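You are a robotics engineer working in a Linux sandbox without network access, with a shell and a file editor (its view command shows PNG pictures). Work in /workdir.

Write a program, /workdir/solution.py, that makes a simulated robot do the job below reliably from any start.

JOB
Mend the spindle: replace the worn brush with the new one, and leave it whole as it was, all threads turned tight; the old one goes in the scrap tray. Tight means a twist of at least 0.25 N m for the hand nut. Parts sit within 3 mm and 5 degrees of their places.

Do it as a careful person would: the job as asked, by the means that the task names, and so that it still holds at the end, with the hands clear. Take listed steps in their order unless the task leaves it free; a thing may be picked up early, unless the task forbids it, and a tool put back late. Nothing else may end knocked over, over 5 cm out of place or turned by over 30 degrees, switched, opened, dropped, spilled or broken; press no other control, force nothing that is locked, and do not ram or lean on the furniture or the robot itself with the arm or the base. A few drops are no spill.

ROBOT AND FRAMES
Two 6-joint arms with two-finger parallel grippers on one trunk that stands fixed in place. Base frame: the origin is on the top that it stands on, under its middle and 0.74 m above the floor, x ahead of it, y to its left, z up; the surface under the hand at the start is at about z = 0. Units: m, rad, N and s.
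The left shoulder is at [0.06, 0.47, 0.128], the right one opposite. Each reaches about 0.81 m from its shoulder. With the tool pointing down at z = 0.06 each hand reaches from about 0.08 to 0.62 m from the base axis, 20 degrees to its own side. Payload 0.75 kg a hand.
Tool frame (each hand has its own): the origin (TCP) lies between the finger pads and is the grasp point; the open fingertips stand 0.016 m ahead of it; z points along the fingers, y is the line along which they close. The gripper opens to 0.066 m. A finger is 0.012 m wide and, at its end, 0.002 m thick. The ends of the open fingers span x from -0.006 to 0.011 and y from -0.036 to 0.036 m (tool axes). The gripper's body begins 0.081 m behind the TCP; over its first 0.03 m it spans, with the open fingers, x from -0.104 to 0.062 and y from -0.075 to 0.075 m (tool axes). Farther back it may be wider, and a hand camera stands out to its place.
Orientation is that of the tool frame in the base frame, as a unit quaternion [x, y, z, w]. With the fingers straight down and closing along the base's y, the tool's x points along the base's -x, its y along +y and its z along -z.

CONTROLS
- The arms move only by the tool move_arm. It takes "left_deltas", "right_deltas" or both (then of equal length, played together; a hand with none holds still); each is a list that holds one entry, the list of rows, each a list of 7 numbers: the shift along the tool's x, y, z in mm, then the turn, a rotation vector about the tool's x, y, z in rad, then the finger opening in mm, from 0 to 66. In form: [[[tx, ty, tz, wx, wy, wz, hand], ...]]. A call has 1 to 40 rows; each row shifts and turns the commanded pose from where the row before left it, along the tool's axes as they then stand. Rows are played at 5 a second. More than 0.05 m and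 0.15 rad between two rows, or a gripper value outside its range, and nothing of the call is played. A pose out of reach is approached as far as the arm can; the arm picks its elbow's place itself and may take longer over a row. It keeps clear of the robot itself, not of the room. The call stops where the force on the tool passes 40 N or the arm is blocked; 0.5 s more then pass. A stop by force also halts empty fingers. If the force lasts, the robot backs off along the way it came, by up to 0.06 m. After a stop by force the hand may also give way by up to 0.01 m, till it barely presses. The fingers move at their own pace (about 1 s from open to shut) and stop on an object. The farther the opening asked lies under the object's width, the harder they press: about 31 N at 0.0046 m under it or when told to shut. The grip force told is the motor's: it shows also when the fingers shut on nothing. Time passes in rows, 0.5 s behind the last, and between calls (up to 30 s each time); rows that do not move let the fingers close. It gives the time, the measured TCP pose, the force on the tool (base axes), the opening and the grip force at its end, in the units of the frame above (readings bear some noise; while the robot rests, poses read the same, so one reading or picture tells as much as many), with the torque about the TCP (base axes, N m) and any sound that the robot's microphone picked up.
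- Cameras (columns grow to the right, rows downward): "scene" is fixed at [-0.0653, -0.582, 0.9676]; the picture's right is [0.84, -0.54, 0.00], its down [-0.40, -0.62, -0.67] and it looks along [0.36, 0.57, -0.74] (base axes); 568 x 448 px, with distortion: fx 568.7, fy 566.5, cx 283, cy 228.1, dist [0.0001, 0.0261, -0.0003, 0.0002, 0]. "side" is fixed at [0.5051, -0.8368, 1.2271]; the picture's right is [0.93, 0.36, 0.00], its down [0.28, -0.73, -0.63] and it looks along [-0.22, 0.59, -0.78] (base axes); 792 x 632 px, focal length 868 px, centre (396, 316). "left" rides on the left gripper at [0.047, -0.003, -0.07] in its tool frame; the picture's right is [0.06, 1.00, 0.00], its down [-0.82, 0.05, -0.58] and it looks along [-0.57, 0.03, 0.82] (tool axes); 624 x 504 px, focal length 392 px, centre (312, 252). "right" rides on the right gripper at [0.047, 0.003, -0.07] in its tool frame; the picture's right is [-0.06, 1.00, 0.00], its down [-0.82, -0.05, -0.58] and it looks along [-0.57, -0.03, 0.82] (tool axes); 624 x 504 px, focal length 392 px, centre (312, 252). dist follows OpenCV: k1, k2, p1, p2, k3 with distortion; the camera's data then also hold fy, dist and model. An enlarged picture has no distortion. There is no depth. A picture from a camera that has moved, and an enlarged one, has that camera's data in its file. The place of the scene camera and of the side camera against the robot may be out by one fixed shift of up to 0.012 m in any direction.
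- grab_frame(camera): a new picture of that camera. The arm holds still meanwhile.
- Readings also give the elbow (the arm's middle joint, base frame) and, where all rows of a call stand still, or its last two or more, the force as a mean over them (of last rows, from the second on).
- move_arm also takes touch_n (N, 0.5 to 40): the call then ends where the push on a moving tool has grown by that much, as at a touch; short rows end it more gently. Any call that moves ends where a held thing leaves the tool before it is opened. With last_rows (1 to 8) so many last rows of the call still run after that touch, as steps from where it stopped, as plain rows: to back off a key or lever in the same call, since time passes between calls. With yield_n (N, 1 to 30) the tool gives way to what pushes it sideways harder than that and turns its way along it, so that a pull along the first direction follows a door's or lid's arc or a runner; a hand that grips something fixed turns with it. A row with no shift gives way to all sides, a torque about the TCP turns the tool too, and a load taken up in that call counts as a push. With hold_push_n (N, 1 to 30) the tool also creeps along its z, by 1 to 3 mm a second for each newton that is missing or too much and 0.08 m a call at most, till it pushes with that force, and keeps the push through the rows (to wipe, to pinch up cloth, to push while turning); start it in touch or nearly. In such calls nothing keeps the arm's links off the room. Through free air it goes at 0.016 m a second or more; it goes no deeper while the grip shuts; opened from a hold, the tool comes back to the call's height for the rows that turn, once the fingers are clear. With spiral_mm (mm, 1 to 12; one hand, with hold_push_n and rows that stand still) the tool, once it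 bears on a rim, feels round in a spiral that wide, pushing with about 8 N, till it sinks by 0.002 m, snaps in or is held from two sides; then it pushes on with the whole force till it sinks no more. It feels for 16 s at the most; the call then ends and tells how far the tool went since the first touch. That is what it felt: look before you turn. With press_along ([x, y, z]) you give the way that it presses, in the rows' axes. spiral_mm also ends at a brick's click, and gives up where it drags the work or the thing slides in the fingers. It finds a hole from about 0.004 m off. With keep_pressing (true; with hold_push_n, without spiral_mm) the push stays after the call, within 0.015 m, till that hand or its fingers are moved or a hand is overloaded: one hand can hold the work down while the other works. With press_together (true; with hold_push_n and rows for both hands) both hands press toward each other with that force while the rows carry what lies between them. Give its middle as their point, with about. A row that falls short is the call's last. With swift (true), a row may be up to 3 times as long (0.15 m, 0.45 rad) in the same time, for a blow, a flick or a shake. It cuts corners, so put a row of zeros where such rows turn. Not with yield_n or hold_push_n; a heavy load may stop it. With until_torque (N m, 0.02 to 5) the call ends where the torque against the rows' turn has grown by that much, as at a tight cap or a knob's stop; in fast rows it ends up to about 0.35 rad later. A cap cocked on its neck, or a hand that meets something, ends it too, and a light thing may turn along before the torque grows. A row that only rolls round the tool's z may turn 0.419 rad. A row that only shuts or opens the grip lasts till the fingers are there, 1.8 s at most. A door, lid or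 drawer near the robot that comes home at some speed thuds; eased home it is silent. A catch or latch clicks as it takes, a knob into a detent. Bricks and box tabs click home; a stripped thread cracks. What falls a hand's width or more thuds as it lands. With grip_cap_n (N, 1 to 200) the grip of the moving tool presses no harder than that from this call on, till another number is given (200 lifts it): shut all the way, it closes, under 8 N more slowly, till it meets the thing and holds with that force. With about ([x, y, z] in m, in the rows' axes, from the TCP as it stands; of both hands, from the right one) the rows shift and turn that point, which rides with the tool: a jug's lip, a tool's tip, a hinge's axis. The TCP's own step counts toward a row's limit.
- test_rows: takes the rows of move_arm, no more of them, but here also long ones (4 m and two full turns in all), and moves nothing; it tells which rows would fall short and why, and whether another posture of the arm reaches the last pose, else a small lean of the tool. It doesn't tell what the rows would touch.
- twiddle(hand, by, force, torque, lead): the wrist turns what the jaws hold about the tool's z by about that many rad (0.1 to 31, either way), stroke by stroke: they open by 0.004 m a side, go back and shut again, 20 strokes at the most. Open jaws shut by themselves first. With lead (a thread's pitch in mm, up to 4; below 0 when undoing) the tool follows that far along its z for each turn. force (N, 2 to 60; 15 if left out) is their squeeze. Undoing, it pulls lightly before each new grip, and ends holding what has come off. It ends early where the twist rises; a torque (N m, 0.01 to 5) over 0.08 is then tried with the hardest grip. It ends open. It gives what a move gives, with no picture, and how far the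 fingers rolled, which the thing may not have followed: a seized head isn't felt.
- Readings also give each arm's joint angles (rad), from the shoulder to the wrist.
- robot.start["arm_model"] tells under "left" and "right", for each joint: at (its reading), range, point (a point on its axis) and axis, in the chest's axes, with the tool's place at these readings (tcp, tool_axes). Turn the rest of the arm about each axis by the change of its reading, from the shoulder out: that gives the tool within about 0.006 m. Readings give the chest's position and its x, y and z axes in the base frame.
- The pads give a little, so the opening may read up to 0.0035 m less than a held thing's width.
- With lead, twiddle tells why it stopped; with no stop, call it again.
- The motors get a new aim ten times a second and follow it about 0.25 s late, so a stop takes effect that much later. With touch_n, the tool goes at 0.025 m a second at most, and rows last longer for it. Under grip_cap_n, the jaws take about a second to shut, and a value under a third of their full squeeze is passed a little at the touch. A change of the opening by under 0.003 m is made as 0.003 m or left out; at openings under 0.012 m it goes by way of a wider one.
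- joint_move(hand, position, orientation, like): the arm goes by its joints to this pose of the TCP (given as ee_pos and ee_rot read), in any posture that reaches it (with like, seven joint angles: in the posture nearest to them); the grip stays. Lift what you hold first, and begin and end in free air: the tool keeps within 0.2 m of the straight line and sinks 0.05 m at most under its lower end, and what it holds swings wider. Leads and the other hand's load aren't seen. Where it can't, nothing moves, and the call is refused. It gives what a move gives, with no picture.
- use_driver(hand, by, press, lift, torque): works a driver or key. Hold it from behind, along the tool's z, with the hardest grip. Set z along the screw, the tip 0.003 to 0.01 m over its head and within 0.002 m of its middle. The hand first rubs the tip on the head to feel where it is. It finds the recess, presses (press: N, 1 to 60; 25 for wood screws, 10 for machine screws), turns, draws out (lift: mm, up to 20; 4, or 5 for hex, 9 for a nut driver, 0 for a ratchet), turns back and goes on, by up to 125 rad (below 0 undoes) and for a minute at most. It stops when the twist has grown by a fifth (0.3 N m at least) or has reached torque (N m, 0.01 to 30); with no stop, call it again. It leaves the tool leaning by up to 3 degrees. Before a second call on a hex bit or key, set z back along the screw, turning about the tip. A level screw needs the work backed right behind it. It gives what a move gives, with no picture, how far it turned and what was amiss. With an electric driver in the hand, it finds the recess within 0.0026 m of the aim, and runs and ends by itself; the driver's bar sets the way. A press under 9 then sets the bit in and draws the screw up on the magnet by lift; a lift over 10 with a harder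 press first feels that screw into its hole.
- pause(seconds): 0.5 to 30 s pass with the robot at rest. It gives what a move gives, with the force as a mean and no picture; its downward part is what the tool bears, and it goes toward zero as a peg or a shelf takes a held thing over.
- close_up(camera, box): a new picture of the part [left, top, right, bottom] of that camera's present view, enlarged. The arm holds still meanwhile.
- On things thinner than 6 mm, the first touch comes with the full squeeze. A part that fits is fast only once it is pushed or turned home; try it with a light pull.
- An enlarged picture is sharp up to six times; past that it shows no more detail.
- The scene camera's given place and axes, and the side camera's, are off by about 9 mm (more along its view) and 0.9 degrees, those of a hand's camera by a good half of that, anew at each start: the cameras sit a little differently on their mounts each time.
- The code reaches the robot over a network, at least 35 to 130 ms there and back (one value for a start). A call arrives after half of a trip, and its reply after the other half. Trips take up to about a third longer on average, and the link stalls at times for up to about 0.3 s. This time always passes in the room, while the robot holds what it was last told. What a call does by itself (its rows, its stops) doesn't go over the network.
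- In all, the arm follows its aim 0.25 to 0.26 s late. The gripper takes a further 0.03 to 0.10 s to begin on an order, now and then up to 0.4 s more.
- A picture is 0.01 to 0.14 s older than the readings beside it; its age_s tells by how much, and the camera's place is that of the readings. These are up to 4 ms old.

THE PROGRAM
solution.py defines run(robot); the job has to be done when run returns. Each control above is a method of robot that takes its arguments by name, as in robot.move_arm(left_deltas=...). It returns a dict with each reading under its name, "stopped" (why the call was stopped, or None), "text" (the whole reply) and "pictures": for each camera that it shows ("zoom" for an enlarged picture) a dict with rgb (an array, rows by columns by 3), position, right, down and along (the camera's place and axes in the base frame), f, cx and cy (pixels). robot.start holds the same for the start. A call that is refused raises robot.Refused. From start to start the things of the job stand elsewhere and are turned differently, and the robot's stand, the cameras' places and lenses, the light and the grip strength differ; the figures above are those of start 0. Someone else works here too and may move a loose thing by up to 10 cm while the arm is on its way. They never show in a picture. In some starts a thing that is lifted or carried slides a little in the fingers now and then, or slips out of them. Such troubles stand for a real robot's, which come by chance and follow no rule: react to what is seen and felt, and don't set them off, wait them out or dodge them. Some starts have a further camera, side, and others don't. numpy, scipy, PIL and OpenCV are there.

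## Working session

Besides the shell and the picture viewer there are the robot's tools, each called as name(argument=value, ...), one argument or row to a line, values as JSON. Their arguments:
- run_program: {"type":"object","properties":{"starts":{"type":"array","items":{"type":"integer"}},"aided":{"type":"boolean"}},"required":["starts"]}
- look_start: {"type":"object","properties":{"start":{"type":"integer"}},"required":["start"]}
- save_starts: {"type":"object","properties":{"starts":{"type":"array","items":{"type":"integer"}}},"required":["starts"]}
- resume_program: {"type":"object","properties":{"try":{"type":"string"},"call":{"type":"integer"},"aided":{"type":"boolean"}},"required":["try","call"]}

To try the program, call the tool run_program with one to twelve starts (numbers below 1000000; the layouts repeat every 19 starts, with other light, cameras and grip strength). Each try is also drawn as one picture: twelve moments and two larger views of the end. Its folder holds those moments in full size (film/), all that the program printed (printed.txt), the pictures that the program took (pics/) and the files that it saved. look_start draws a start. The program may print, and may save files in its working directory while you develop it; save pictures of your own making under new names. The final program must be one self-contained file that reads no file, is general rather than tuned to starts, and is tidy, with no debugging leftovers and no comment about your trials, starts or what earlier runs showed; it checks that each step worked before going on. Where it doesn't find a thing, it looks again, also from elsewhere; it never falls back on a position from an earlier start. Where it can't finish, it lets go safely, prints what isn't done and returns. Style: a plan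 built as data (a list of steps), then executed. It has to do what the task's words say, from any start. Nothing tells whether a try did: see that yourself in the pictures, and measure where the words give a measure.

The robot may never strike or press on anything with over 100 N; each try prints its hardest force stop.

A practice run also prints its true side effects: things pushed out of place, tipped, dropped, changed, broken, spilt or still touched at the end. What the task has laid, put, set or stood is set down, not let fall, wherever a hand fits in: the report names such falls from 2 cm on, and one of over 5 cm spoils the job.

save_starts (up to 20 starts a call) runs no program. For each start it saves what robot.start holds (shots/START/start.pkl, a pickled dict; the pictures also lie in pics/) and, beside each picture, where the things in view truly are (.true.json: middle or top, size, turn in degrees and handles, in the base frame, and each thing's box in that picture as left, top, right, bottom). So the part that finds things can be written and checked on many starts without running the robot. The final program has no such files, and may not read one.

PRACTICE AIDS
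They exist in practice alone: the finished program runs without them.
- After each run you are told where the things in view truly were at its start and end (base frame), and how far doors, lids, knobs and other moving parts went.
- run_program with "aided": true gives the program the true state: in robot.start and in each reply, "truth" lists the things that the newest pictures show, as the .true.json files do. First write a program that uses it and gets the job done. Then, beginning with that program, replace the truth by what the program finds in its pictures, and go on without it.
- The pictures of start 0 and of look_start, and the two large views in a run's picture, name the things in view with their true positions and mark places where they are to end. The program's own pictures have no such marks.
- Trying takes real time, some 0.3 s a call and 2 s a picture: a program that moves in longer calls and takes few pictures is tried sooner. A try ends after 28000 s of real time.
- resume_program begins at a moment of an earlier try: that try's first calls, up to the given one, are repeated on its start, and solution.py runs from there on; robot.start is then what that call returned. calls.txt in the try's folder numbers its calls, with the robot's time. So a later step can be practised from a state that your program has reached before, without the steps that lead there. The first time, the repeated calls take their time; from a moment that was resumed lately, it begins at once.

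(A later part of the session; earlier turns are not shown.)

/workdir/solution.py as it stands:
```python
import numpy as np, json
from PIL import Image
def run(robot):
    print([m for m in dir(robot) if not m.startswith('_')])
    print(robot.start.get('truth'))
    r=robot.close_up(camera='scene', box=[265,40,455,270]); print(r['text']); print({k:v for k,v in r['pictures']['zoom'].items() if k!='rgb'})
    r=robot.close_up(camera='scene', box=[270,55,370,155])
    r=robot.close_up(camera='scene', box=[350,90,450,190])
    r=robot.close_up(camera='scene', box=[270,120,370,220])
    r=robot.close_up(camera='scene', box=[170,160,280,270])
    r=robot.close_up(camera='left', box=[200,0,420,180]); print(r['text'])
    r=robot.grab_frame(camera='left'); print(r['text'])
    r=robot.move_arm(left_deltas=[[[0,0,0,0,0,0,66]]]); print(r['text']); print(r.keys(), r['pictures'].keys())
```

run_program(
  starts=[3],
  aided=true,
)

```text
start 3: the program ran to its end; ended at 1 s after 8 calls; force stops 0; side effects: none; picture: runs/002_start3/film.png
truly, at the start (base frame, m): new brush middle [0.285, -0.194, 0.016], turned 135.0 degrees; felt disc middle [0.28, 0.15, 0.1], turned -90.0 degrees; cotton mop middle [0.28, 0.15, 0.131], turned -90.0 degrees; clamp flange middle [0.28, 0.15, 0.155], turned -90.0 degrees; hand nut middle [0.28, 0.15, 0.174], turned -90.0 degrees; worn brush middle [0.28, 0.15, 0.056], turned -90.0 degrees; scrap tray top [0.316, -0.014, 0.004], turned -75.0 degrees; scrap tray middle [0.316, -0.014, 0.013], turned -75.0 degrees; leaflet middle [0.592, 0.16, 0.133], turned -96.0 degrees
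truly, at the end (base frame, m): new brush middle [0.285, -0.194, 0.016], turned 135.0 degrees; felt disc middle [0.28, 0.15, 0.1], turned -90.0 degrees; cotton mop middle [0.28, 0.15, 0.131], turned -90.0 degrees; clamp flange middle [0.28, 0.15, 0.155], turned -90.0 degrees; hand nut middle [0.28, 0.15, 0.174], turned -90.0 degrees; worn brush middle [0.28, 0.15, 0.056], turned -90.0 degrees; scrap tray top [0.316, -0.014, 0.004], turned -75.0 degrees; scrap tray middle [0.316, -0.014, 0.013], turned -75.0 degrees; leaflet middle [0.592, 0.16, 0.133], turned -96.0 degrees
, 'tilt': 0, 'foot_top_z': [0.116, 0.147]}, {'name': 'clamp flange', 'centre': [0.28, 0.15, 0.155], 'size': [0.058, 0.058, 0.017], 'yaw': -90.0, 'tilt': 0, 'foot_top_z': [0.147, 0.164]}, {'name': 'hand nut', 'centre': [0.28, 0.15, 0.174], 'size': [0.042, 0.042, 0.021], 'yaw': -90.0, 'tilt': 0, 'foot_top_z': [0.164, 0.185]}, {'name': 'worn brush', 'centre': [0.28, 0.15, 0.056], 'size': [0.102, 0.102, 0.031], 'yaw': -90.0, 'tilt': 0, 'foot_top_z': [0.04, 0.071]}, {'name': 'scrap tray', 'top': [0.316, -0.014, 0.004], 'size': [0.14, 0.14], 'yaw': -75.0}, {'name': 'scrap tray', 'centre': [0.316, -0.014, 0.013], 'size': [0.15, 0.15, 0.026], 'yaw': -75.0, 'tilt': 0, 'foot_top_z': [0.0, 0.026]}, {'name': 'leaflet', 'centre': [0.592, 0.16, 0.133], 'size': [0.42, 0.193, 0.265], 'yaw': -96.0, 'tilt': 0, 'foot_top_z': [0.0, 0.265]}]
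1.94 times; it has an f, cx and cy of its own
{'position': array([-0.1135, -0.6629,  0.8507]), 'right': array([ 0.8421, -0.5394,  0.    ]), 'down': array([-0.3533, -0.5516, -0.7556]), 'along': array([ 0.4076,  0.6363, -0.655 ]), 'f': 1178.5, 'cx': 135.0, 'cy': 365.2, 'age_s': 0.131}
2.80 times; it has an f, cx and cy of its own
taken
clock: 1.4
left_ee_pos: [0.2545, 0.1365, 0.3349]
left_ee_rot: [0.002, 1.0, 0.006, -0.003]
left_ft_force: [1.6, -2.9, 2.1]
left_mean force: [1.6, -2.69, 2.64]
left_wrist_torque: [0.1, 0.01, 0.02]
left_opening: 0.0659
left_grip_force: 0.0
left_joint angles: [1.044, 0.19, 0.0, 0.956, -0.002, 2.007, 1.038]
left_elbow: [0.1181, 0.3701, 0.4109]
right_ee_pos: [0.3004, -0.4703, 0.3246]
right_ee_rot: [0.002, 1.0, -0.001, -0.007]
right_ft_force: [-0.5, 0.0, 0.7]
right_mean force: [-0.09, -0.12, 0.09]
right_wrist_torque: [-0.01, 0.02, -0.05]
right_opening: 0.0659
right_grip_force: 0.1
right_joint angles: [0.0, -0.333, 0.0, 1.588, -0.002, 1.901, 0.002]
right_elbow: [0.0181, -0.47, 0.431]
left joints allow a turn about the tool's z of: [4.014, -1.92]
chest position: [-0.0, -0.0001, 0.128]
chest axes: [[1.0, 0.0, 0.0], [0.0, 1.0, 0.0], [0.0, 0.0, 1.0]]
dict_keys(['stopped', 'text', 'clock', 'left_ee_pos', 'left_ee_rot', 'left_ft_force', 'left_mean force', 'left_wrist_torque', 'left_opening', 'left_grip_force', 'left_joint angles', 'left_elbow', 'right_ee_pos', 'right_ee_rot', 'right_ft_force', 'right_mean force', 'right_wrist_torque', 'right_opening', 'right_grip_force', 'right_joint angles', 'right_elbow', "left joints allow a turn about the tool's z of", 'chest position', 'chest axes', 'truth', 'pictures']) dict_keys([])
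```

```bash
cd /workdir; ls -R runs/002_start3; head -c 600 runs/002_start3/printed.txt; cat runs/002_start3/calls.txt; python3 -c "
from PIL import Image
import glob
fs=sorted(glob.glob('runs/002_start3/pics/*zoom*.png'))
print(fs)
ims=[Image.open(f) for f in fs]
print([i.size for i in ims])
W=Image.new('RGB',(1800,1100))
for i,im in enumerate(ims): W.paste(im,((i%3)*580,(i//3)*540))
W.save('tmp/a.png')
"
```

```text
runs/002_start3:
calls.txt
film
film.png
pics
printed.txt
solution.py

runs/002_start3/film:
00_0s.png
01_0s.png
02_0s.png
03_0s.png
04_0s.png
05_0s.png
06_1s.png
07_1s.png
08_1s.png
09_1s.png
10_1s.png
11_1s.png

runs/002_start3/pics:
000_left.json
000_left.png
000_right.json
000_right.png
000_scene.json
000_scene.png
000_side.json
000_side.png
001_zoom.json
001_zoom.png
002_zoom.json
002_zoom.png
003_zoom.json
003_zoom.png
004_zoom.json
004_zoom.png
005_zoom.json
005_zoom.png
006_zoom.json
006_zoom.png
007_left.json
007_left.png
['Refused', 'start']
[{'name': 'new brush', 'centre': [0.285, -0.194, 0.016], 'size': [0.102, 0.102, 0.031], 'yaw': 135.0, 'tilt': 0, 'foot_top_z': [0.0, 0.031]}, {'name': 'felt disc', 'centre': [0.28, 0.15, 0.1], 'size': [0.102, 0.102, 0.031], 'yaw': -90.0, 'tilt': 0, 'foot_top_z': [0.085, 0.116]}, {'name': 'cotton mop', 'centre': [0.28, 0.15, 0.131], 'size': [0.102, 0.102, 0.031], 'yaw': -90.0, 'tilt': 0, 'foot_top_z': [0.116, 0.147]}, {'name': 'clamp flange', 'centre': [0.28, 0.15, 0.155], 'size': [0.058, 0.058, 0.017], 'yaw': -90.0, 'tilt': 0, 'foot_top_z': [0.147, 0.164]}, {'name': 'hand 1 0.1 s close_up
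2 0.2 s close_up
3 0.3 s close_up
4 0.4 s close_up
5 0.5 s close_up
6 0.6 s close_up
7 0.7 s grab_frame
8 1.4 s move_arm
['runs/002_start3/pics/001_zoom.png', 'runs/002_start3/pics/002_zoom.png', 'runs/002_start3/pics/003_zoom.png', 'runs/002_start3/pics/004_zoom.png', 'runs/002_start3/pics/005_zoom.png', 'runs/002_start3/pics/006_zoom.png']
[(568, 447), (568, 447), (568, 447), (568, 447), (568, 447), (624, 504)]
```

View /workdir/tmp/a.png

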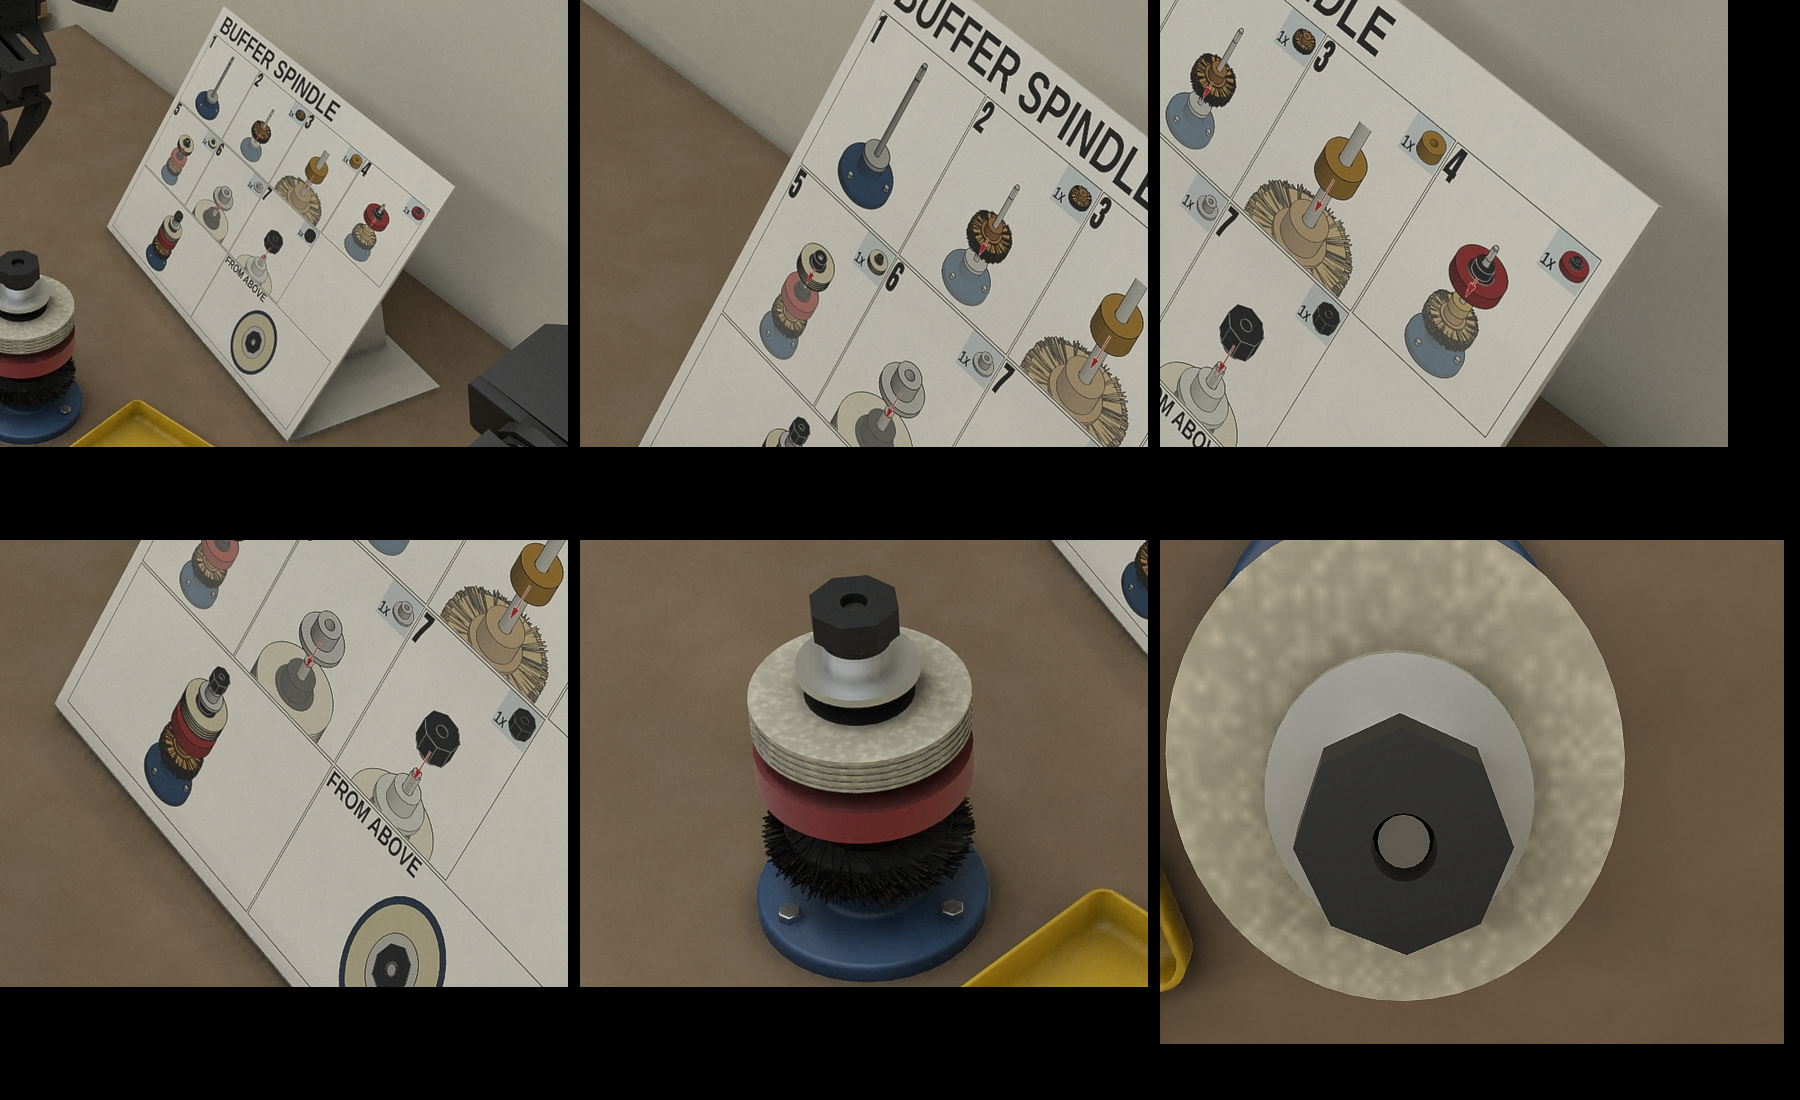

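```bash
cd /workdir; mkdir -p dev; cat > dev/base.py <<'EOF'
import numpy as np, json, pickle, time
from scipy.spatial.transform import Rotation as Rot
np.set_printoptions(precision=4, suppress=True, linewidth=200)
DOWN=np.diag([-1.,1.,-1.])
def Rz(a): return Rot.from_rotvec([0,0,a]).as_matrix()
def Ry(a): return Rot.from_rotvec([0,a,0]).as_matrix()
def ori(yaw,tilt=0.): return Rz(yaw)@Ry(-tilt)@DOWN
class Arm:
    def __init__(s,robot,side):
        s.robot=robot; s.side=side; s.take(robot.start); s.open=66 if s.opening>0.064 else 0
        s.cp=s.p.copy(); s.cR=s.R.copy()
    def take(s,r):
        s.r=r
        s.p=np.array(r[s.side+'_ee_pos']); s.R=Rot.from_quat(r[s.side+'_ee_rot']).as_matrix()
        s.q=np.array(r[s.side+'_joint angles']); s.F=np.array(r[s.side+'_ft_force']); s.T=np.array(r[s.side+'_wrist_torque'])
        s.opening=r[s.side+'_opening']; s.gf=r[s.side+'_grip_force']
    def rows(s,p,R,step=0.03,ang=0.12):
        rv=Rot.from_matrix(s.cR.T@R).as_rotvec()
        n=int(max(1,np.ceil(np.linalg.norm(p-s.cp)/step),np.ceil(np.linalg.norm(rv)/ang)))
        d=(p-s.cp)/n; out=[]; C=s.cR
        for i in range(n):
            out.append([*(C.T@d*1000),*(rv/n),s.open]); C=C@Rot.from_rotvec(rv/n).as_matrix()
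        return out
    def play(s,rows,**kw):
        rows=[[float(x) for x in r] for r in rows]
        r=s.robot.move_arm(**{s.side+'_deltas':[rows]},**kw); s.take(r); return r
    def cmd(s,p,R=None,step=0.03,still=0,**kw):
        R=s.cR if R is None else R
        p=np.array(p,float)
        rows=s.rows(p,R,step)+[[0,0,0,0,0,0,s.open]]*still
        for i in range(0,len(rows),40): r=s.play(rows[i:i+40],**kw)
        s.cp=p.copy(); s.cR=R.copy(); return r
    def show(s,tag=''):
        e=Rot.from_matrix(s.R@s.cR.T).as_rotvec()
        print(f"{tag:10s} t={s.r['clock']:.1f} p={np.round(s.p*1000,1)} p-c={np.round((s.p-s.cp)*1000,1)} e={np.round(np.degrees(e),1)} F={s.F} T={s.T} o={s.opening} g={s.gf} {s.r['stopped'] or ''}")
    def go(s,p,R=None,n=3,tol=0.001,**kw):
        R=s.cR if R is None else R
        p=np.array(p,float)
        s.cmd(p+(s.cp-s.p),R,**kw)
        for i in range(n):
            e=Rot.from_matrix(R@s.R.T).as_rotvec()
            if np.linalg.norm(p-s.p)<tol and np.linalg.norm(e)<0.01: break
            s.cmd(s.cp+p-s.p,Rot.from_rotvec(e).as_matrix()@s.cR)
    def grip(s,w,**kw):
        s.open=w; return s.play([[0,0,0,0,0,0,w]],**kw)
def truth(r,name):
    for t in r.get('truth',[]):
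        if t['name']==name and 'centre' in t: return t
EOF
cat > dev/e1.py <<'EOF'
def run(robot):
    L=Arm(robot,'left'); L.show('start')
    L.cmd([0.28,0.15,0.27]); L.show('down')
    L.cmd(L.cp,still=4); L.show('still')
    robot.grab_frame(camera='left')
    for ax in range(3):
        for sg,n in [(1,8),(-1,16),(1,8)]:
            for i in range(n):
                d=np.zeros(3); d[ax]=sg*0.0015
                L.cmd(L.cp+d); L.show(f'ax{ax} {sg}')
            robot.grab_frame(camera='left')
    for w in [66,50,40,30,20,10,0]:
        r=L.grip(w); L.show(f'grip{w}'); robot.grab_frame(camera='left')
    print(r['text'])
EOF
cat dev/base.py dev/e1.py > solution.py
```

```text
(no output)
```

run_program(
  starts=[3],
  aided=true,
)

```text
start 3: the program ran to its end; ended at 87 s after 122 calls; force stops 0; side effects: none; picture: runs/003_start3/film.png
truly, at the start (base frame, m): new brush middle [0.285, -0.194, 0.016], turned 135.0 degrees; felt disc middle [0.28, 0.15, 0.1], turned -90.0 degrees; cotton mop middle [0.28, 0.15, 0.131], turned -90.0 degrees; clamp flange middle [0.28, 0.15, 0.155], turned -90.0 degrees; hand nut middle [0.28, 0.15, 0.174], turned -90.0 degrees; worn brush middle [0.28, 0.15, 0.056], turned -90.0 degrees; scrap tray top [0.316, -0.014, 0.004], turned -75.0 degrees; scrap tray middle [0.316, -0.014, 0.013], turned -75.0 degrees; leaflet middle [0.592, 0.16, 0.133], turned -96.0 degrees
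truly, at the end (base frame, m): new brush middle [0.285, -0.194, 0.016], turned 135.0 degrees; felt disc middle [0.28, 0.15, 0.1], turned -90.0 degrees; cotton mop middle [0.28, 0.15, 0.131], turned -90.0 degrees; clamp flange middle [0.28, 0.15, 0.155], turned -90.0 degrees; hand nut middle [0.28, 0.15, 0.174], turned -90.0 degrees; worn brush middle [0.28, 0.15, 0.056], turned -90.0 degrees; scrap tray top [0.316, -0.014, 0.004], turned -75.0 degrees; scrap tray middle [0.316, -0.014, 0.013], turned -75.0 degrees; leaflet middle [0.592, 0.16, 0.133], turned -96.0 degrees
-1.4] T=[-0.15 -0.06 -0.02] o=0.0659 g=0.0 
ax2 1      t=76.4 p=[280.  149.7 257.4] p-c=[ 0.  -0.3 -6.6] e=[0.6 0.6 0. ] F=[-1.2  1.2 -2.1] T=[-0.14 -0.06  0.01] o=0.0659 g=0.1 
ax2 1      t=77.2 p=[280.  149.7 259. ] p-c=[ 0.  -0.3 -6.5] e=[0.6 0.6 0. ] F=[-0.4  1.  -3.7] T=[-0.14 -0.03  0.01] o=0.0659 g=0.1 
ax2 1      t=78.1 p=[279.7 149.9 260.1] p-c=[-0.3 -0.1 -6.9] e=[0.7 0.6 0. ] F=[-0.5  0.8 -2.6] T=[-0.09 -0.05  0.02] o=0.0659 g=0.0 
ax2 1      t=78.9 p=[279.6 150.  262.4] p-c=[-0.4  0.  -6.1] e=[0.6 0.6 0. ] F=[-0.1  0.3 -2.7] T=[-0.05 -0.03 -0.03] o=0.0659 g=0.1 
ax2 1      t=79.7 p=[279.6 149.8 265.1] p-c=[-0.4 -0.2 -4.9] e=[0.5 0.3 0. ] F=[-1.4  1.8 -3.6] T=[-0.14 -0.04  0.02] o=0.0659 g=0.1 
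grip66     t=80.6 p=[279.6 149.8 265.1] p-c=[-0.4 -0.2 -4.9] e=[0.5 0.3 0. ] F=[-0.9  1.1 -2.9] T=[-0.1  -0.05  0.01] o=0.0659 g=0.0 
grip50     t=81.7 p=[279.6 149.8 265.1] p-c=[-0.4 -0.2 -4.9] e=[0.5 0.5 0. ] F=[-0.1 -0.2 -2.5] T=[-0.12 -0.03 -0.01] o=0.0499 g=0.0 
grip40     t=82.7 p=[279.5 150.  265.4] p-c=[-0.5  0.  -4.6] e=[0.5 0.5 0. ] F=[-2.   2.5 -3.1] T=[-0.14 -0.04  0.  ] o=0.04 g=0.0 
grip30     t=83.8 p=[279.4 149.9 266. ] p-c=[-0.6 -0.1 -4. ] e=[0.5 0.3 0. ] F=[-2.   0.8 -3.8] T=[-0.14  0.    0.  ] o=0.0301 g=0.0 
grip20     t=84.9 p=[279.5 149.9 266. ] p-c=[-0.5 -0.1 -4. ] e=[0.5 0.3 0. ] F=[-0.2  0.2 -2.2] T=[-0.02  0.02 -0.01] o=0.0198 g=0.1 
grip10     t=85.9 p=[279.5 149.9 266. ] p-c=[-0.5 -0.1 -4. ] e=[0.5 0.3 0. ] F=[-1.5  1.6 -2. ] T=[-0.06  0.07  0.01] o=0.0099 g=0.1 
grip0      t=87.0 p=[279.5 149.9 266. ] p-c=[-0.5 -0.1 -4. ] e=[0.5 0.3 0. ] F=[-1.3  0.  -2.1] T=[-0.06  0.02 -0.01] o=0.0 g=24.0 
clock: 87.0
left_ee_pos: [0.2795, 0.1499, 0.266]
left_ee_rot: [0.002, 1.0, 0.01, -0.006]
left_ft_force: [-1.3, 0.0, -2.1]
left_mean force: [-0.43, 0.64, -1.86]
left_wrist_torque: [-0.06, 0.02, -0.01]
left_opening: 0.0
left_grip_force: 24.0
left_joint angles: [0.969, 0.126, 0.0, 1.286, 0.0, 1.754, 0.965]
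left_elbow: [0.1151, 0.39, 0.4179]
right_ee_pos: [0.3004, -0.4703, 0.3245]
right_ee_rot: [0.002, 1.0, -0.001, -0.007]
right_ft_force: [0.3, 0.5, -0.3]
right_mean force: [-0.26, 0.04, -0.06]
right_wrist_torque: [-0.05, -0.02, -0.02]
right_opening: 0.0659
right_grip_force: 0.0
right_joint angles: [0.0, -0.333, 0.0, 1.588, -0.002, 1.901, 0.002]
right_elbow: [0.0181, -0.47, 0.431]
left joints allow a turn about the tool's z of: [4.014, -2.094]
chest position: [-0.0, -0.0001, 0.128]
chest axes: [[1.0, 0.0, 0.0], [0.0, 1.0, 0.0], [0.0, 0.0, 1.0]]
```

```bash
cd /workdir; d=$(ls -d runs/* | tail -1); cut -c1-150 $d/printed.txt | sed 's/  */ /g' | awk 'NR<=38 || (NR>=68 && NR<=106)' | cut -d' ' -f1-30 | sed 's/T=.*//'
```

```text
start t=0.0 p=[254.3 136.8 334.9] p-c=[0. 0. 0.] e=[0. 0. 0.] F=[ 0. 0.5 -0.8] 
down t=1.2 p=[280.1 148.5 266.8] p-c=[ 0.1 -1.5 -3.2] e=[0.6 0.5 0.1] F=[ 3.9 -6.4 3.2] 
still t=2.8 p=[280.2 148.4 266.4] p-c=[ 0.2 -1.6 -3.6] e=[0.6 0.5 0. ] F=[ 3.9 -5.2 2.4] 
ax0 1 t=3.7 p=[280.3 148.5 266.3] p-c=[-1.2 -1.5 -3.7] e=[0.6 0.5 0. ] F=[ 1.6 -2.4 -0.6] 
ax0 1 t=4.5 p=[281.9 149.7 266.4] p-c=[-1.1 -0.3 -3.6] e=[0.6 0.5 0. ] F=[-0.1 0.1 -1.2] 
ax0 1 t=5.2 p=[283.1 150.4 266.7] p-c=[-1.4 0.4 -3.3] e=[ 0.5 0.5 -0.1] F=[-1.1 2.2 -2.5] 
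ax0 1 t=6.0 p=[283.7 150.1 268.1] p-c=[-2.3 0.1 -1.9] e=[ 0.2 0.2 -0.1] F=[-1.7 3.2 -2.6] 
ax0 1 t=6.8 p=[285.6 150.7 268.8] p-c=[-1.9 0.7 -1.2] e=[ 0.1 0.1 -0.1] F=[-3. 4. -4.1] 
ax0 1 t=7.6 p=[286.4 150.6 269.9] p-c=[-2.6 0.6 -0.1] e=[-0.1 0. -0.1] F=[-3. 2.7 -2.6] 
ax0 1 t=8.4 p=[287.9 150.8 269.6] p-c=[-2.6 0.8 -0.4] e=[-0.1 0. 0. ] F=[-3.2 4.3 -3.6] 
ax0 1 t=9.2 p=[290.5 151.3 270.3] p-c=[-1.5 1.3 0.3] e=[-0.2 -0.1 0. ] F=[-3.6 4.7 -2.4] 
ax0 -1 t=10.1 p=[290.5 151.1 270.3] p-c=[-0. 1.1 0.3] e=[-0.2 -0.1 0. ] F=[-1. 2.7 -0.4] 
ax0 -1 t=10.9 p=[290.3 151. 270.4] p-c=[1.3 1. 0.4] e=[-0.2 -0.1 0. ] F=[ 0.9 -0.7 0. ] 
ax0 -1 t=11.7 p=[289.6 150.5 270.4] p-c=[2.1 0.5 0.4] e=[-0.2 -0.1 0. ] F=[ 3.1 -2.2 1.9] 
ax0 -1 t=12.5 p=[287.9 150. 269.1] p-c=[ 1.9 0. -0.9] e=[-0. 0.1 -0.1] F=[ 2.6 -3.3 2.5] 
ax0 -1 t=13.3 p=[286.5 149.6 267.9] p-c=[ 2. -0.4 -2.1] e=[ 0.2 0.2 -0.1] F=[ 2.9 -5. 3.2] 
ax0 -1 t=14.1 p=[285.5 149.1 267.1] p-c=[ 2.5 -0.9 -2.9] e=[ 0.3 0.3 -0.1] F=[ 2.9 -3.8 3. ] 
ax0 -1 t=14.8 p=[283.8 148.4 265.9] p-c=[ 2.3 -1.6 -4.1] e=[ 0.5 0.5 -0.1] F=[ 4.1 -5.1 2.9] 
ax0 -1 t=15.7 p=[282.5 148.7 265.9] p-c=[ 2.5 -1.3 -4.1] e=[ 0.5 0.5 -0.1] F=[ 4.2 -5.7 3.3] 
ax0 -1 t=16.4 p=[281.2 148.9 265.6] p-c=[ 2.7 -1.1 -4.4] e=[ 0.5 0.5 -0.1] F=[ 3.2 -6.2 3.5] 
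ax0 -1 t=17.2 p=[279.1 148.1 266. ] p-c=[ 2.1 -1.9 -4. ] e=[ 0.5 0.5 -0.1] F=[ 3.3 -5.2 2.7] 
ax0 -1 t=18.0 p=[278.2 148.4 266.3] p-c=[ 2.7 -1.6 -3.7] e=[0.5 0.5 0. ] F=[ 3.7 -4.9 3.9] 
ax0 -1 t=18.8 p=[276.8 147.8 266.7] p-c=[ 2.8 -2.2 -3.3] e=[0.5 0.3 0. ] F=[ 3.1 -5.6 2.7] 
ax0 -1 t=19.6 p=[275.3 148.5 266.2] p-c=[ 2.8 -1.5 -3.8] e=[0.5 0.3 0. ] F=[ 3.3 -5.4 1.6] 
ax0 -1 t=20.4 p=[273.4 148. 265.8] p-c=[ 2.4 -2. -4.2] e=[ 0.5 0.3 -0.1] F=[ 4.3 -5.8 2.7] 
ax0 -1 t=21.2 p=[271.7 148.7 266.1] p-c=[ 2.2 -1.3 -3.9] e=[ 0.5 0.3 -0.1] F=[ 2.6 -4.8 2.7] 
ax0 -1 t=22.0 p=[270.8 149. 265.8] p-c=[ 2.8 -1. -4.2] e=[ 0.5 0.3 -0.1] F=[ 3.4 -5.4 2.6] 
ax0 1 t=22.8 p=[270.6 148.9 265.8] p-c=[ 1.1 -1.1 -4.2] e=[ 0.5 0.3 -0.1] F=[ 3.3 -4. 1.7] 
ax0 1 t=23.6 p=[270.6 149. 265.7] p-c=[-0.4 -1. -4.3] e=[ 0.5 0.3 -0.1] F=[-1. 1.4 -2.5] 
ax0 1 t=24.4 p=[271.5 149.6 266. ] p-c=[-1. -0.4 -4. ] e=[0.5 0.3 0. ] F=[-0.9 0.5 -3.3] 
ax0 1 t=25.2 p=[273. 150.4 266.4] p-c=[-1. 0.4 -3.6] e=[0.5 0.3 0. ] F=[-1.3 1.7 -2.1] 
ax0 1 t=26.0 p=[274.5 150.3 268.7] p-c=[-1. 0.3 -1.3] e=[0. 0. 0.] F=[-2.1 3.4 -2.8] 
ax0 1 t=26.8 p=[275.5 150.8 269.1] p-c=[-1.5 0.8 -0.9] e=[0. 0. 0.] F=[-2.2 3.8 -3.3] 
ax0 1 t=27.6 p=[277.6 151.3 270. ] p-c=[-0.9 1.3 0. ] e=[-0.2 0. 0. ] F=[-3. 3.7 -3.1] 
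ax0 1 t=28.4 p=[278.1 151.4 270.1] p-c=[-1.9 1.4 0.1] e=[-0.2 0. 0. ] F=[-2.6 3.9 -4.2] 
ax1 1 t=29.2 p=[279.3 152.1 270.2] p-c=[-0.7 0.6 0.2] e=[-0.2 0. 0. ] F=[-0.8 2.1 -1.8] 
ax1 1 t=30.0 p=[279.7 152.4 270.2] p-c=[-0.3 -0.6 0.2] e=[-0.2 0. -0.1] F=[0.2 0. 0.1] 
ax1 1 t=30.8 p=[279.8 152.5 270.2] p-c=[-0.2 -2. 0.2] e=[-0.2 0. -0.1] F=[ 1.6 -2.4 2.2] 
ax2 1 t=54.9 p=[280.3 146.9 266.1] p-c=[ 0.3 -3.1 -5.4] e=[0.5 0.5 0. ] F=[ 1.5 -2.6 -0.2] 
ax2 1 t=55.7 p=[280.6 147.8 266. ] p-c=[ 0.6 -2.2 -7. ] e=[0.6 0.5 0. ] F=[ 0.6 -1.1 -0.9] 
ax2 1 t=56.5 p=[280.1 148.8 267. ] p-c=[ 0.1 -1.2 -7.5] e=[0.8 0.7 0. ] F=[-0.5 0.2 -3.3] 
ax2 1 t=57.3 p=[279.8 149.1 269.1] p-c=[-0.2 -0.9 -6.9] e=[0.8 0.7 0. ] F=[-0.6 0.4 -2.7] 
ax2 1 t=58.1 p=[280. 148.7 272. ] p-c=[ 0. -1.3 -5.5] e=[0.7 0.5 0. ] F=[-0.9 1.4 -3.4] 
ax2 1 t=58.9 p=[279.9 149.2 273.1] p-c=[-0.1 -0.8 -5.9] e=[0.7 0.6 0. ] F=[-1.1 0.9 -3.6] 
ax2 1 t=59.6 p=[280.3 149. 274.9] p-c=[ 0.3 -1. -5.6] e=[0.5 0.3 0. ] F=[-0.7 1.7 -2.8] 
ax2 1 t=60.4 p=[279.9 149.6 276. ] p-c=[-0.1 -0.4 -6. ] e=[0.6 0.5 0. ] F=[-0.8 1.7 -2.7] 
ax2 -1 t=61.3 p=[280.3 149.3 276.6] p-c=[ 0.3 -0.7 -3.9] e=[0.5 0.3 0. ] F=[-0.5 1. -1.2] 
ax2 -1 t=62.1 p=[280.4 149. 276.6] p-c=[ 0.4 -1. -2.4] e=[0.5 0.3 0. ] F=[ 0.2 -2.2 0. ] 
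ax2 -1 t=62.9 p=[281. 148.1 275.6] p-c=[ 1. -1.9 -1.9] e=[0.2 0.2 0. ] F=[ 3.4 -4.1 2.7] 
ax2 -1 t=63.7 p=[280.8 148.4 273.4] p-c=[ 0.8 -1.6 -2.6] e=[0.3 0.3 0. ] F=[ 3.3 -5.1 3.8] 
ax2 -1 t=64.5 p=[280.9 148.1 272.2] p-c=[ 0.9 -1.9 -2.3] e=[0.3 0.3 0. ] F=[ 4. -4.5 2.8] 
ax2 -1 t=65.3 p=[281. 148.3 269.6] p-c=[ 1. -1.7 -3.4] e=[0.6 0.5 0. ] F=[ 4.2 -5.4 2.8] 
ax2 -1 t=66.0 p=[280.9 148. 267.6] p-c=[ 0.9 -2. -3.9] e=[0.6 0.5 0. ] F=[ 3. -5.9 3.5] 
ax2 -1 t=66.8 p=[280.8 148.3 266. ] p-c=[ 0.8 -1.7 -4. ] e=[0.6 0.5 0. ] F=[ 4. -5.2 2.6] 
ax2 -1 t=67.6 p=[280.9 148.2 264. ] p-c=[ 0.9 -1.8 -4.5] e=[0.6 0.5 0. ] F=[ 4.1 -6.2 2.9] 
ax2 -1 t=68.4 p=[280.7 148.3 262.7] p-c=[ 0.7 -1.7 -4.3] e=[0.6 0.5 0. ] F=[ 3.6 -5.1 2.6] 
ax2 -1 t=69.2 p=[280.8 147.9 261.2] p-c=[ 0.8 -2.1 -4.3] e=[0.6 0.5 0. ] F=[ 3.1 -5.5 3. ] 
ax2 -1 t=70.0 p=[280.6 148.8 259.3] p-c=[ 0.6 -1.2 -4.7] e=[0.6 0.5 0. ] F=[ 4.1 -5.2 2.8] 
ax2 -1 t=70.8 p=[280.7 148.6 258.9] p-c=[ 0.7 -1.4 -3.6] e=[0.6 0.5 0. ] F=[ 3. -5.9 3.1] 
ax2 -1 t=71.6 p=[280.8 148.2 256.6] p-c=[ 0.8 -1.8 -4.4] e=[0.6 0.5 0. ] F=[ 3.6 -4.9 3.1] 
ax2 -1 t=72.4 p=[280.9 148.4 254.9] p-c=[ 0.9 -1.6 -4.6] e=[0.6 0.5 0. ] F=[ 3.6 -5.4 2.8] 
ax2 -1 t=73.2 p=[280.6 148.8 253.4] p-c=[ 0.6 -1.2 -4.6] e=[0.6 0.5 0. ] F=[ 3.6 -4.5 2.4] 
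ax2 1 t=74.0 p=[280.4 149.1 253.4] p-c=[ 0.4 -0.9 -6.1] e=[0.6 0.6 0. ] F=[ 1.1 -1.5 -1.2] 
ax2 1 t=74.8 p=[280. 149.5 253.7] p-c=[ 0. -0.5 -7.3] e=[0.7 0.6 0. ] F=[ 0.1 -0.1 -3. ] 
ax2 1 t=75.6 p=[279.8 149.9 254.7] p-c=[-0.2 -0.1 -7.8] e=[0.8 0.7 0. ] F=[ 0.2 -0.8 -1.4] 
ax2 1 t=76.4 p=[280. 149.7 257.4] p-c=[ 0. -0.3 -6.6] e=[0.6 0.6 0. ] F=[-1.2 1.2 -2.1] 
ax2 1 t=77.2 p=[280. 149.7 259. ] p-c=[ 0. -0.3 -6.5] e=[0.6 0.6 0. ] F=[-0.4 1. -3.7] 
ax2 1 t=78.1 p=[279.7 149.9 260.1] p-c=[-0.3 -0.1 -6.9] e=[0.7 0.6 0. ] F=[-0.5 0.8 -2.6] 
ax2 1 t=78.9 p=[279.6 150. 262.4] p-c=[-0.4 0. -6.1] e=[0.6 0.6 0. ] F=[-0.1 0.3 -2.7] 
ax2 1 t=79.7 p=[279.6 149.8 265.1] p-c=[-0.4 -0.2 -4.9] e=[0.5 0.3 0. ] F=[-1.4 1.8 -3.6] 
grip66 t=80.6 p=[279.6 149.8 265.1] p-c=[-0.4 -0.2 -4.9] e=[0.5 0.3 0. ] F=[-0.9 1.1 -2.9] 
grip50 t=81.7 p=[279.6 149.8 265.1] p-c=[-0.4 -0.2 -4.9] e=[0.5 0.5 0. ] F=[-0.1 -0.2 -2.5] 
grip40 t=82.7 p=[279.5 150. 265.4] p-c=[-0.5 0. -4.6] e=[0.5 0.5 0. ] F=[-2. 2.5 -3.1] 
grip30 t=83.8 p=[279.4 149.9 266. ] p-c=[-0.6 -0.1 -4. ] e=[0.5 0.3 0. ] F=[-2. 0.8 -3.8] 
grip20 t=84.9 p=[279.5 149.9 266. ] p-c=[-0.5 -0.1 -4. ] e=[0.5 0.3 0. ] F=[-0.2 0.2 -2.2] 
grip10 t=85.9 p=[279.5 149.9 266. ] p-c=[-0.5 -0.1 -4. ] e=[0.5 0.3 0. ] F=[-1.5 1.6 -2. ] 
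grip0 t=87.0 p=[279.5 149.9 266. ] p-c=[-0.5 -0.1 -4. ] e=[0.5 0.3 0. ] F=[-1.3 0. -2.1] 
```

```bash
cd /workdir; cat > dev/mont.py <<'EOF'
import sys,glob
from PIL import Image, ImageDraw
def mont(fs,out,cols=3,w=None):
    ims=[Image.open(f).convert('RGB') for f in fs]
    w=w or max(i.size[0] for i in ims)
    ims=[i.resize((w,int(i.size[1]*w/i.size[0])),Image.LANCZOS) for i in ims]
    h=max(i.size[1] for i in ims); rows=(len(ims)+cols-1)//cols
    W=Image.new('RGB',(w*cols,h*rows))
    for k,(im,f) in enumerate(zip(ims,fs)):
        ImageDraw.Draw(im).text((3,3),'/'.join(f.split('/')[-3::2]),fill=(0,255,0))
        W.paste(im,((k%cols)*w,(k//cols)*h))
    W.save(out,quality=92)
if __name__=='__main__':
    mont(sys.argv[4:],sys.argv[1],int(sys.argv[2]),int(sys.argv[3]))
EOF
d=$(ls -d runs/* | tail -1); ls $d/pics/*left.png | tr '\n' ' '; python3 dev/mont.py tmp/a.jpg 3 624 $(ls $d/pics/*left.png | tail -7 | sed -n '1p;4p;7p')
```

```text
runs/003_start3/pics/000_left.png runs/003_start3/pics/003_left.png runs/003_start3/pics/013_left.png runs/003_start3/pics/033_left.png runs/003_start3/pics/043_left.png runs/003_start3/pics/053_left.png runs/003_start3/pics/072_left.png runs/003_start3/pics/082_left.png runs/003_start3/pics/092_left.png runs/003_start3/pics/112_left.png runs/003_start3/pics/122_left.png runs/003_start3/pics/124_left.png runs/003_start3/pics/126_left.png runs/003_start3/pics/128_left.png runs/003_start3/pics/131_left.png runs/003_start3/pics/133_left.png runs/003_start3/pics/135_left.png runs/003_start3/pics/137_left.png 
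```

View /workdir/tmp/a.jpg

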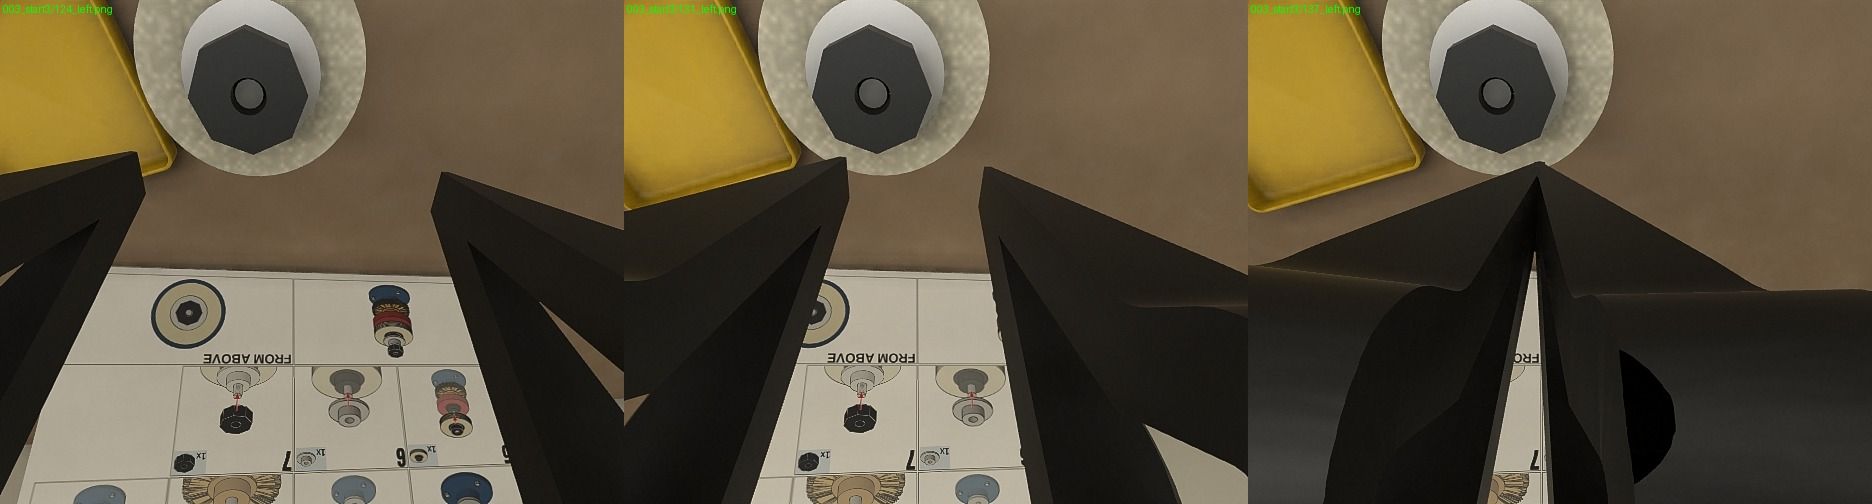

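```bash
cd /workdir; cat >> dev/base.py <<'EOF'
import builtins
_LOG=open('log.txt','w')
def print(*a,**k):
    builtins.print(*a,file=_LOG,**k); _LOG.flush()
SHOTS=[]
def shot(robot,A,tag,box=None,cam=None):
    cam=cam or A.side
    r=robot.close_up(camera=cam,box=[int(round(b)) for b in box]) if box is not None else robot.grab_frame(camera=cam)
    pic=list(r['pictures'].values())[0]
    SHOTS.append(dict(tag=tag,cam=cam,pic=pic,p=A.p.copy(),R=A.R.copy(),q=A.q.copy(),F=A.F.copy(),cp=A.cp.copy(),cR=A.cR.copy(),o=A.opening,truth=r.get('truth')))
    return pic
def dump(robot):
    pickle.dump(dict(shots=SHOTS,start={k:v for k,v in robot.start.items()}),open('shots.pkl','wb'))
def proj(pic,X):
    d=np.asarray(X)-pic['position']; z=d@pic['along']
    return np.stack([pic['cx']+pic['f']*(d@pic['right'])/z,pic['cy']+pic.get('fy',pic['f'])*(d@pic['down'])/z],-1)
EOF
cat > dev/e2.py <<'EOF'
def run(robot):
    L=Arm(robot,'left'); R=Arm(robot,'right')
    S=np.array(truth(robot.start,'hand nut')['centre']); S[2]=0
    yawR=np.arctan2(S[1]+0.47,S[0]-0.06); u=np.array([np.cos(yawR),np.sin(yawR),0])
    yawL=np.arctan2(S[1]-0.47,S[0]-0.06); v=np.array([np.cos(yawL),np.sin(yawL),0])
    L.go(S-v*0.1+[0,0,0.34],ori(yawL)); L.show('away')
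    R.go(S-u*0.25+[0,0,0.25],ori(yawR,0.96)); R.show('pre')
    for z in [0.19,0.14,0.09]:
        R.go(S-u*0.12+[0,0,z],ori(yawR,0.96)); R.show('side')
        pic=shot(robot,R,f'side{z}')
        c=proj(pic,S+[0,0,z-0.005]); shot(robot,R,f'sidez{z}',[c[0]-125,c[1]-101,c[0]+125,c[1]+101])
    R.go(S-u*0.35+[0,0,0.25],ori(yawR,0.5))
    for dy,tilt,back,z in [(0,0,0,0.33),(0,0,0.04,0.33),(0,0,0.04,0.27),(0,0,0.0,0.23),(0.8,0,0.03,0.27),(-0.8,0,0.03,0.27),(1.6,0,0.03,0.27),(-1.6,0,0.03,0.27),(0,0.4,0.05,0.27),(0,0.8,0.08,0.23),(0,0.8,0.11,0.15),(0,0,0.04,0.27)]:
        y=yawL+dy; w=np.array([np.cos(y),np.sin(y),0])
        if L.p[2]<0.2: L.go(L.p+[0,0,0.12])
        L.go(S-w*back+[0,0,z],ori(y,tilt)); L.show('top')
        shot(robot,L,f'top')
    dump(robot)
EOF
cat dev/base.py dev/e2.py > solution.py
```

```text
(no output)
```

run_program(
  starts=[11],
  aided=true,
)

```text
start 11: the program ran to its end; ended at 93 s after 85 calls; force stops 0; side effects: none; picture: runs/004_start11/film.png
truly, at the start (base frame, m): new brush middle [0.257, -0.03, 0.016], turned 128.0 degrees; felt disc middle [0.28, 0.2, 0.1], turned -90.0 degrees; cotton mop middle [0.28, 0.2, 0.131], turned -90.0 degrees; clamp flange middle [0.28, 0.2, 0.155], turned -90.0 degrees; hand nut middle [0.28, 0.2, 0.174], turned -90.0 degrees; worn brush middle [0.28, 0.2, 0.056], turned -90.0 degrees; scrap tray top [0.44, -0.175, 0.004], turned -90.0 degrees; leaflet middle [0.509, 0.17, 0.133], turned -78.0 degrees
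truly, at the end (base frame, m): new brush middle [0.257, -0.03, 0.016], turned 128.0 degrees; spacer middle [0.28, 0.2, 0.078], turned -90.0 degrees; felt disc middle [0.28, 0.2, 0.1], turned -90.0 degrees; cotton mop middle [0.28, 0.2, 0.131], turned -90.0 degrees; clamp flange middle [0.28, 0.2, 0.155], turned -90.0 degrees; hand nut middle [0.28, 0.2, 0.174], turned -90.0 degrees; worn brush middle [0.28, 0.2, 0.056], turned -90.0 degrees; scrap tray top [0.44, -0.175, 0.004], turned -90.0 degrees; leaflet middle [0.509, 0.17, 0.133], turned -78.0 degrees; scrap tray middle [0.44, -0.175, 0.013], turned -90.0 degrees
```

```bash
cd /workdir; d=$(ls -d runs/* | tail -1); ls $d; cat $d/log.txt | sed 's/  */ /g' | sed 's/T=.*g=//'; python3 dev/mont.py tmp/a.jpg 3 624 $(ls $d/pics/*right.png | tail -3) $(ls $d/pics/*zoom.png); python3 dev/mont.py tmp/b.jpg 4 400 $(ls $d/pics/*left.png | tail -12)
```

```text
calls.txt
film
film.png
log.txt
pics
printed.txt
shots.pkl
solution.py
away t=3.1 p=[216.3 277.5 339.6] p-c=[ 1.2 -1.5 -0. ] e=[-0.2 -0.1 -0.2] F=[ 2.5 -2. 3.3] 0.1 
pre t=9.3 p=[202.8 -37.2 250.7] p-c=[-0.5 -1.8 -7.2] e=[-1.2 -0.3 0.2] F=[-0.8 -3.2 -2.2] 0.0 
side t=13.5 p=[243.1 86.6 189.7] p-c=[ 1.2 -0.2 -4.8] e=[-0.8 -0.1 -0.3] F=[ 0.2 -0.5 0.2] 0.0 
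side t=17.3 p=[242. 86. 139.] p-c=[ 0.8 -0.8 -4.8] e=[-0.8 -0.5 0.3] F=[ 0. 0.3 -0.1] 0.1 
side t=19.7 p=[242.7 86.2 89.4] p-c=[ 3.1 -1.3 -2.5] e=[-0.5 0. -0.2] F=[-0.2 1.3 1.4] 0.0 
top t=29.0 p=[281.5 198.9 329.8] p-c=[ 1.2 -0.6 -0.5] e=[0.2 0.2 0.2] F=[ 2.6 -2.4 3. ] 0.0 
top t=31.0 p=[255. 230.7 329.3] p-c=[ 2.6 -1.3 -1.9] e=[ 0.4 0.3 -0.1] F=[ 2.5 -2.9 3. ] 0.1 
top t=34.8 p=[254.7 230.6 269.1] p-c=[ 0.8 -1.2 -2.7] e=[ 0.4 0.3 -0.4] F=[ 1.7 -2.1 0.7] 0.0 
top t=38.5 p=[280.7 198.9 228.5] p-c=[-1.3 0.6 -2.4] e=[ 0.3 0.6 -0.1] F=[-1. -0.8 -0.5] 0.0 
top t=43.3 p=[250.5 202.1 270.5] p-c=[ 1.2 -1.2 -1.9] e=[ 0.2 0.1 -0.4] F=[ 3.1 -4.1 2.3] 0.1 
top t=47.7 p=[283.6 230.4 270.7] p-c=[ 0.5 0.8 -0.5] e=[0.1 0.4 0.2] F=[ 0.8 -0.8 1. ] 0.0 
top t=54.4 p=[256.7 180.8 270.6] p-c=[-0.7 3.3 1.9] e=[ 0.4 0.2 -0.1] F=[-2.1 1.8 -2. ] 0.1 
top t=60.3 p=[282.3 196.7 270. ] p-c=[-91.1 -85.4 1.6] e=[ 0.1 -0.2 -13.5] F=[ 2.2 -1.8 2. ] 0.1 
top t=69.9 p=[394.5 39.2 322. ] p-c=[ 272.7 -566.7 114.8] e=[-20.6 29. 171.8] F=[0.8 1.1 0.2] 0.0 
top t=76.5 p=[224.3 268.2 209.2] p-c=[ 387.6 -735.5 312.8] e=[18.1 14.5 0.6] F=[-0.3 -0.3 2. ] 0.0 
top t=81.4 p=[213.8 284. 147.6] p-c=[ 373.6 -716.3 310.6] e=[18.3 15.1 0.6] F=[ 0.6 0.6 -1.7] 0.0 
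top t=92.9 p=[252.9 234.3 273.2] p-c=[ 409.9 -760.7 300. ] e=[18.4 15.1 0.6] F=[ 2.3 -3.1 2.1] 0.1 
```

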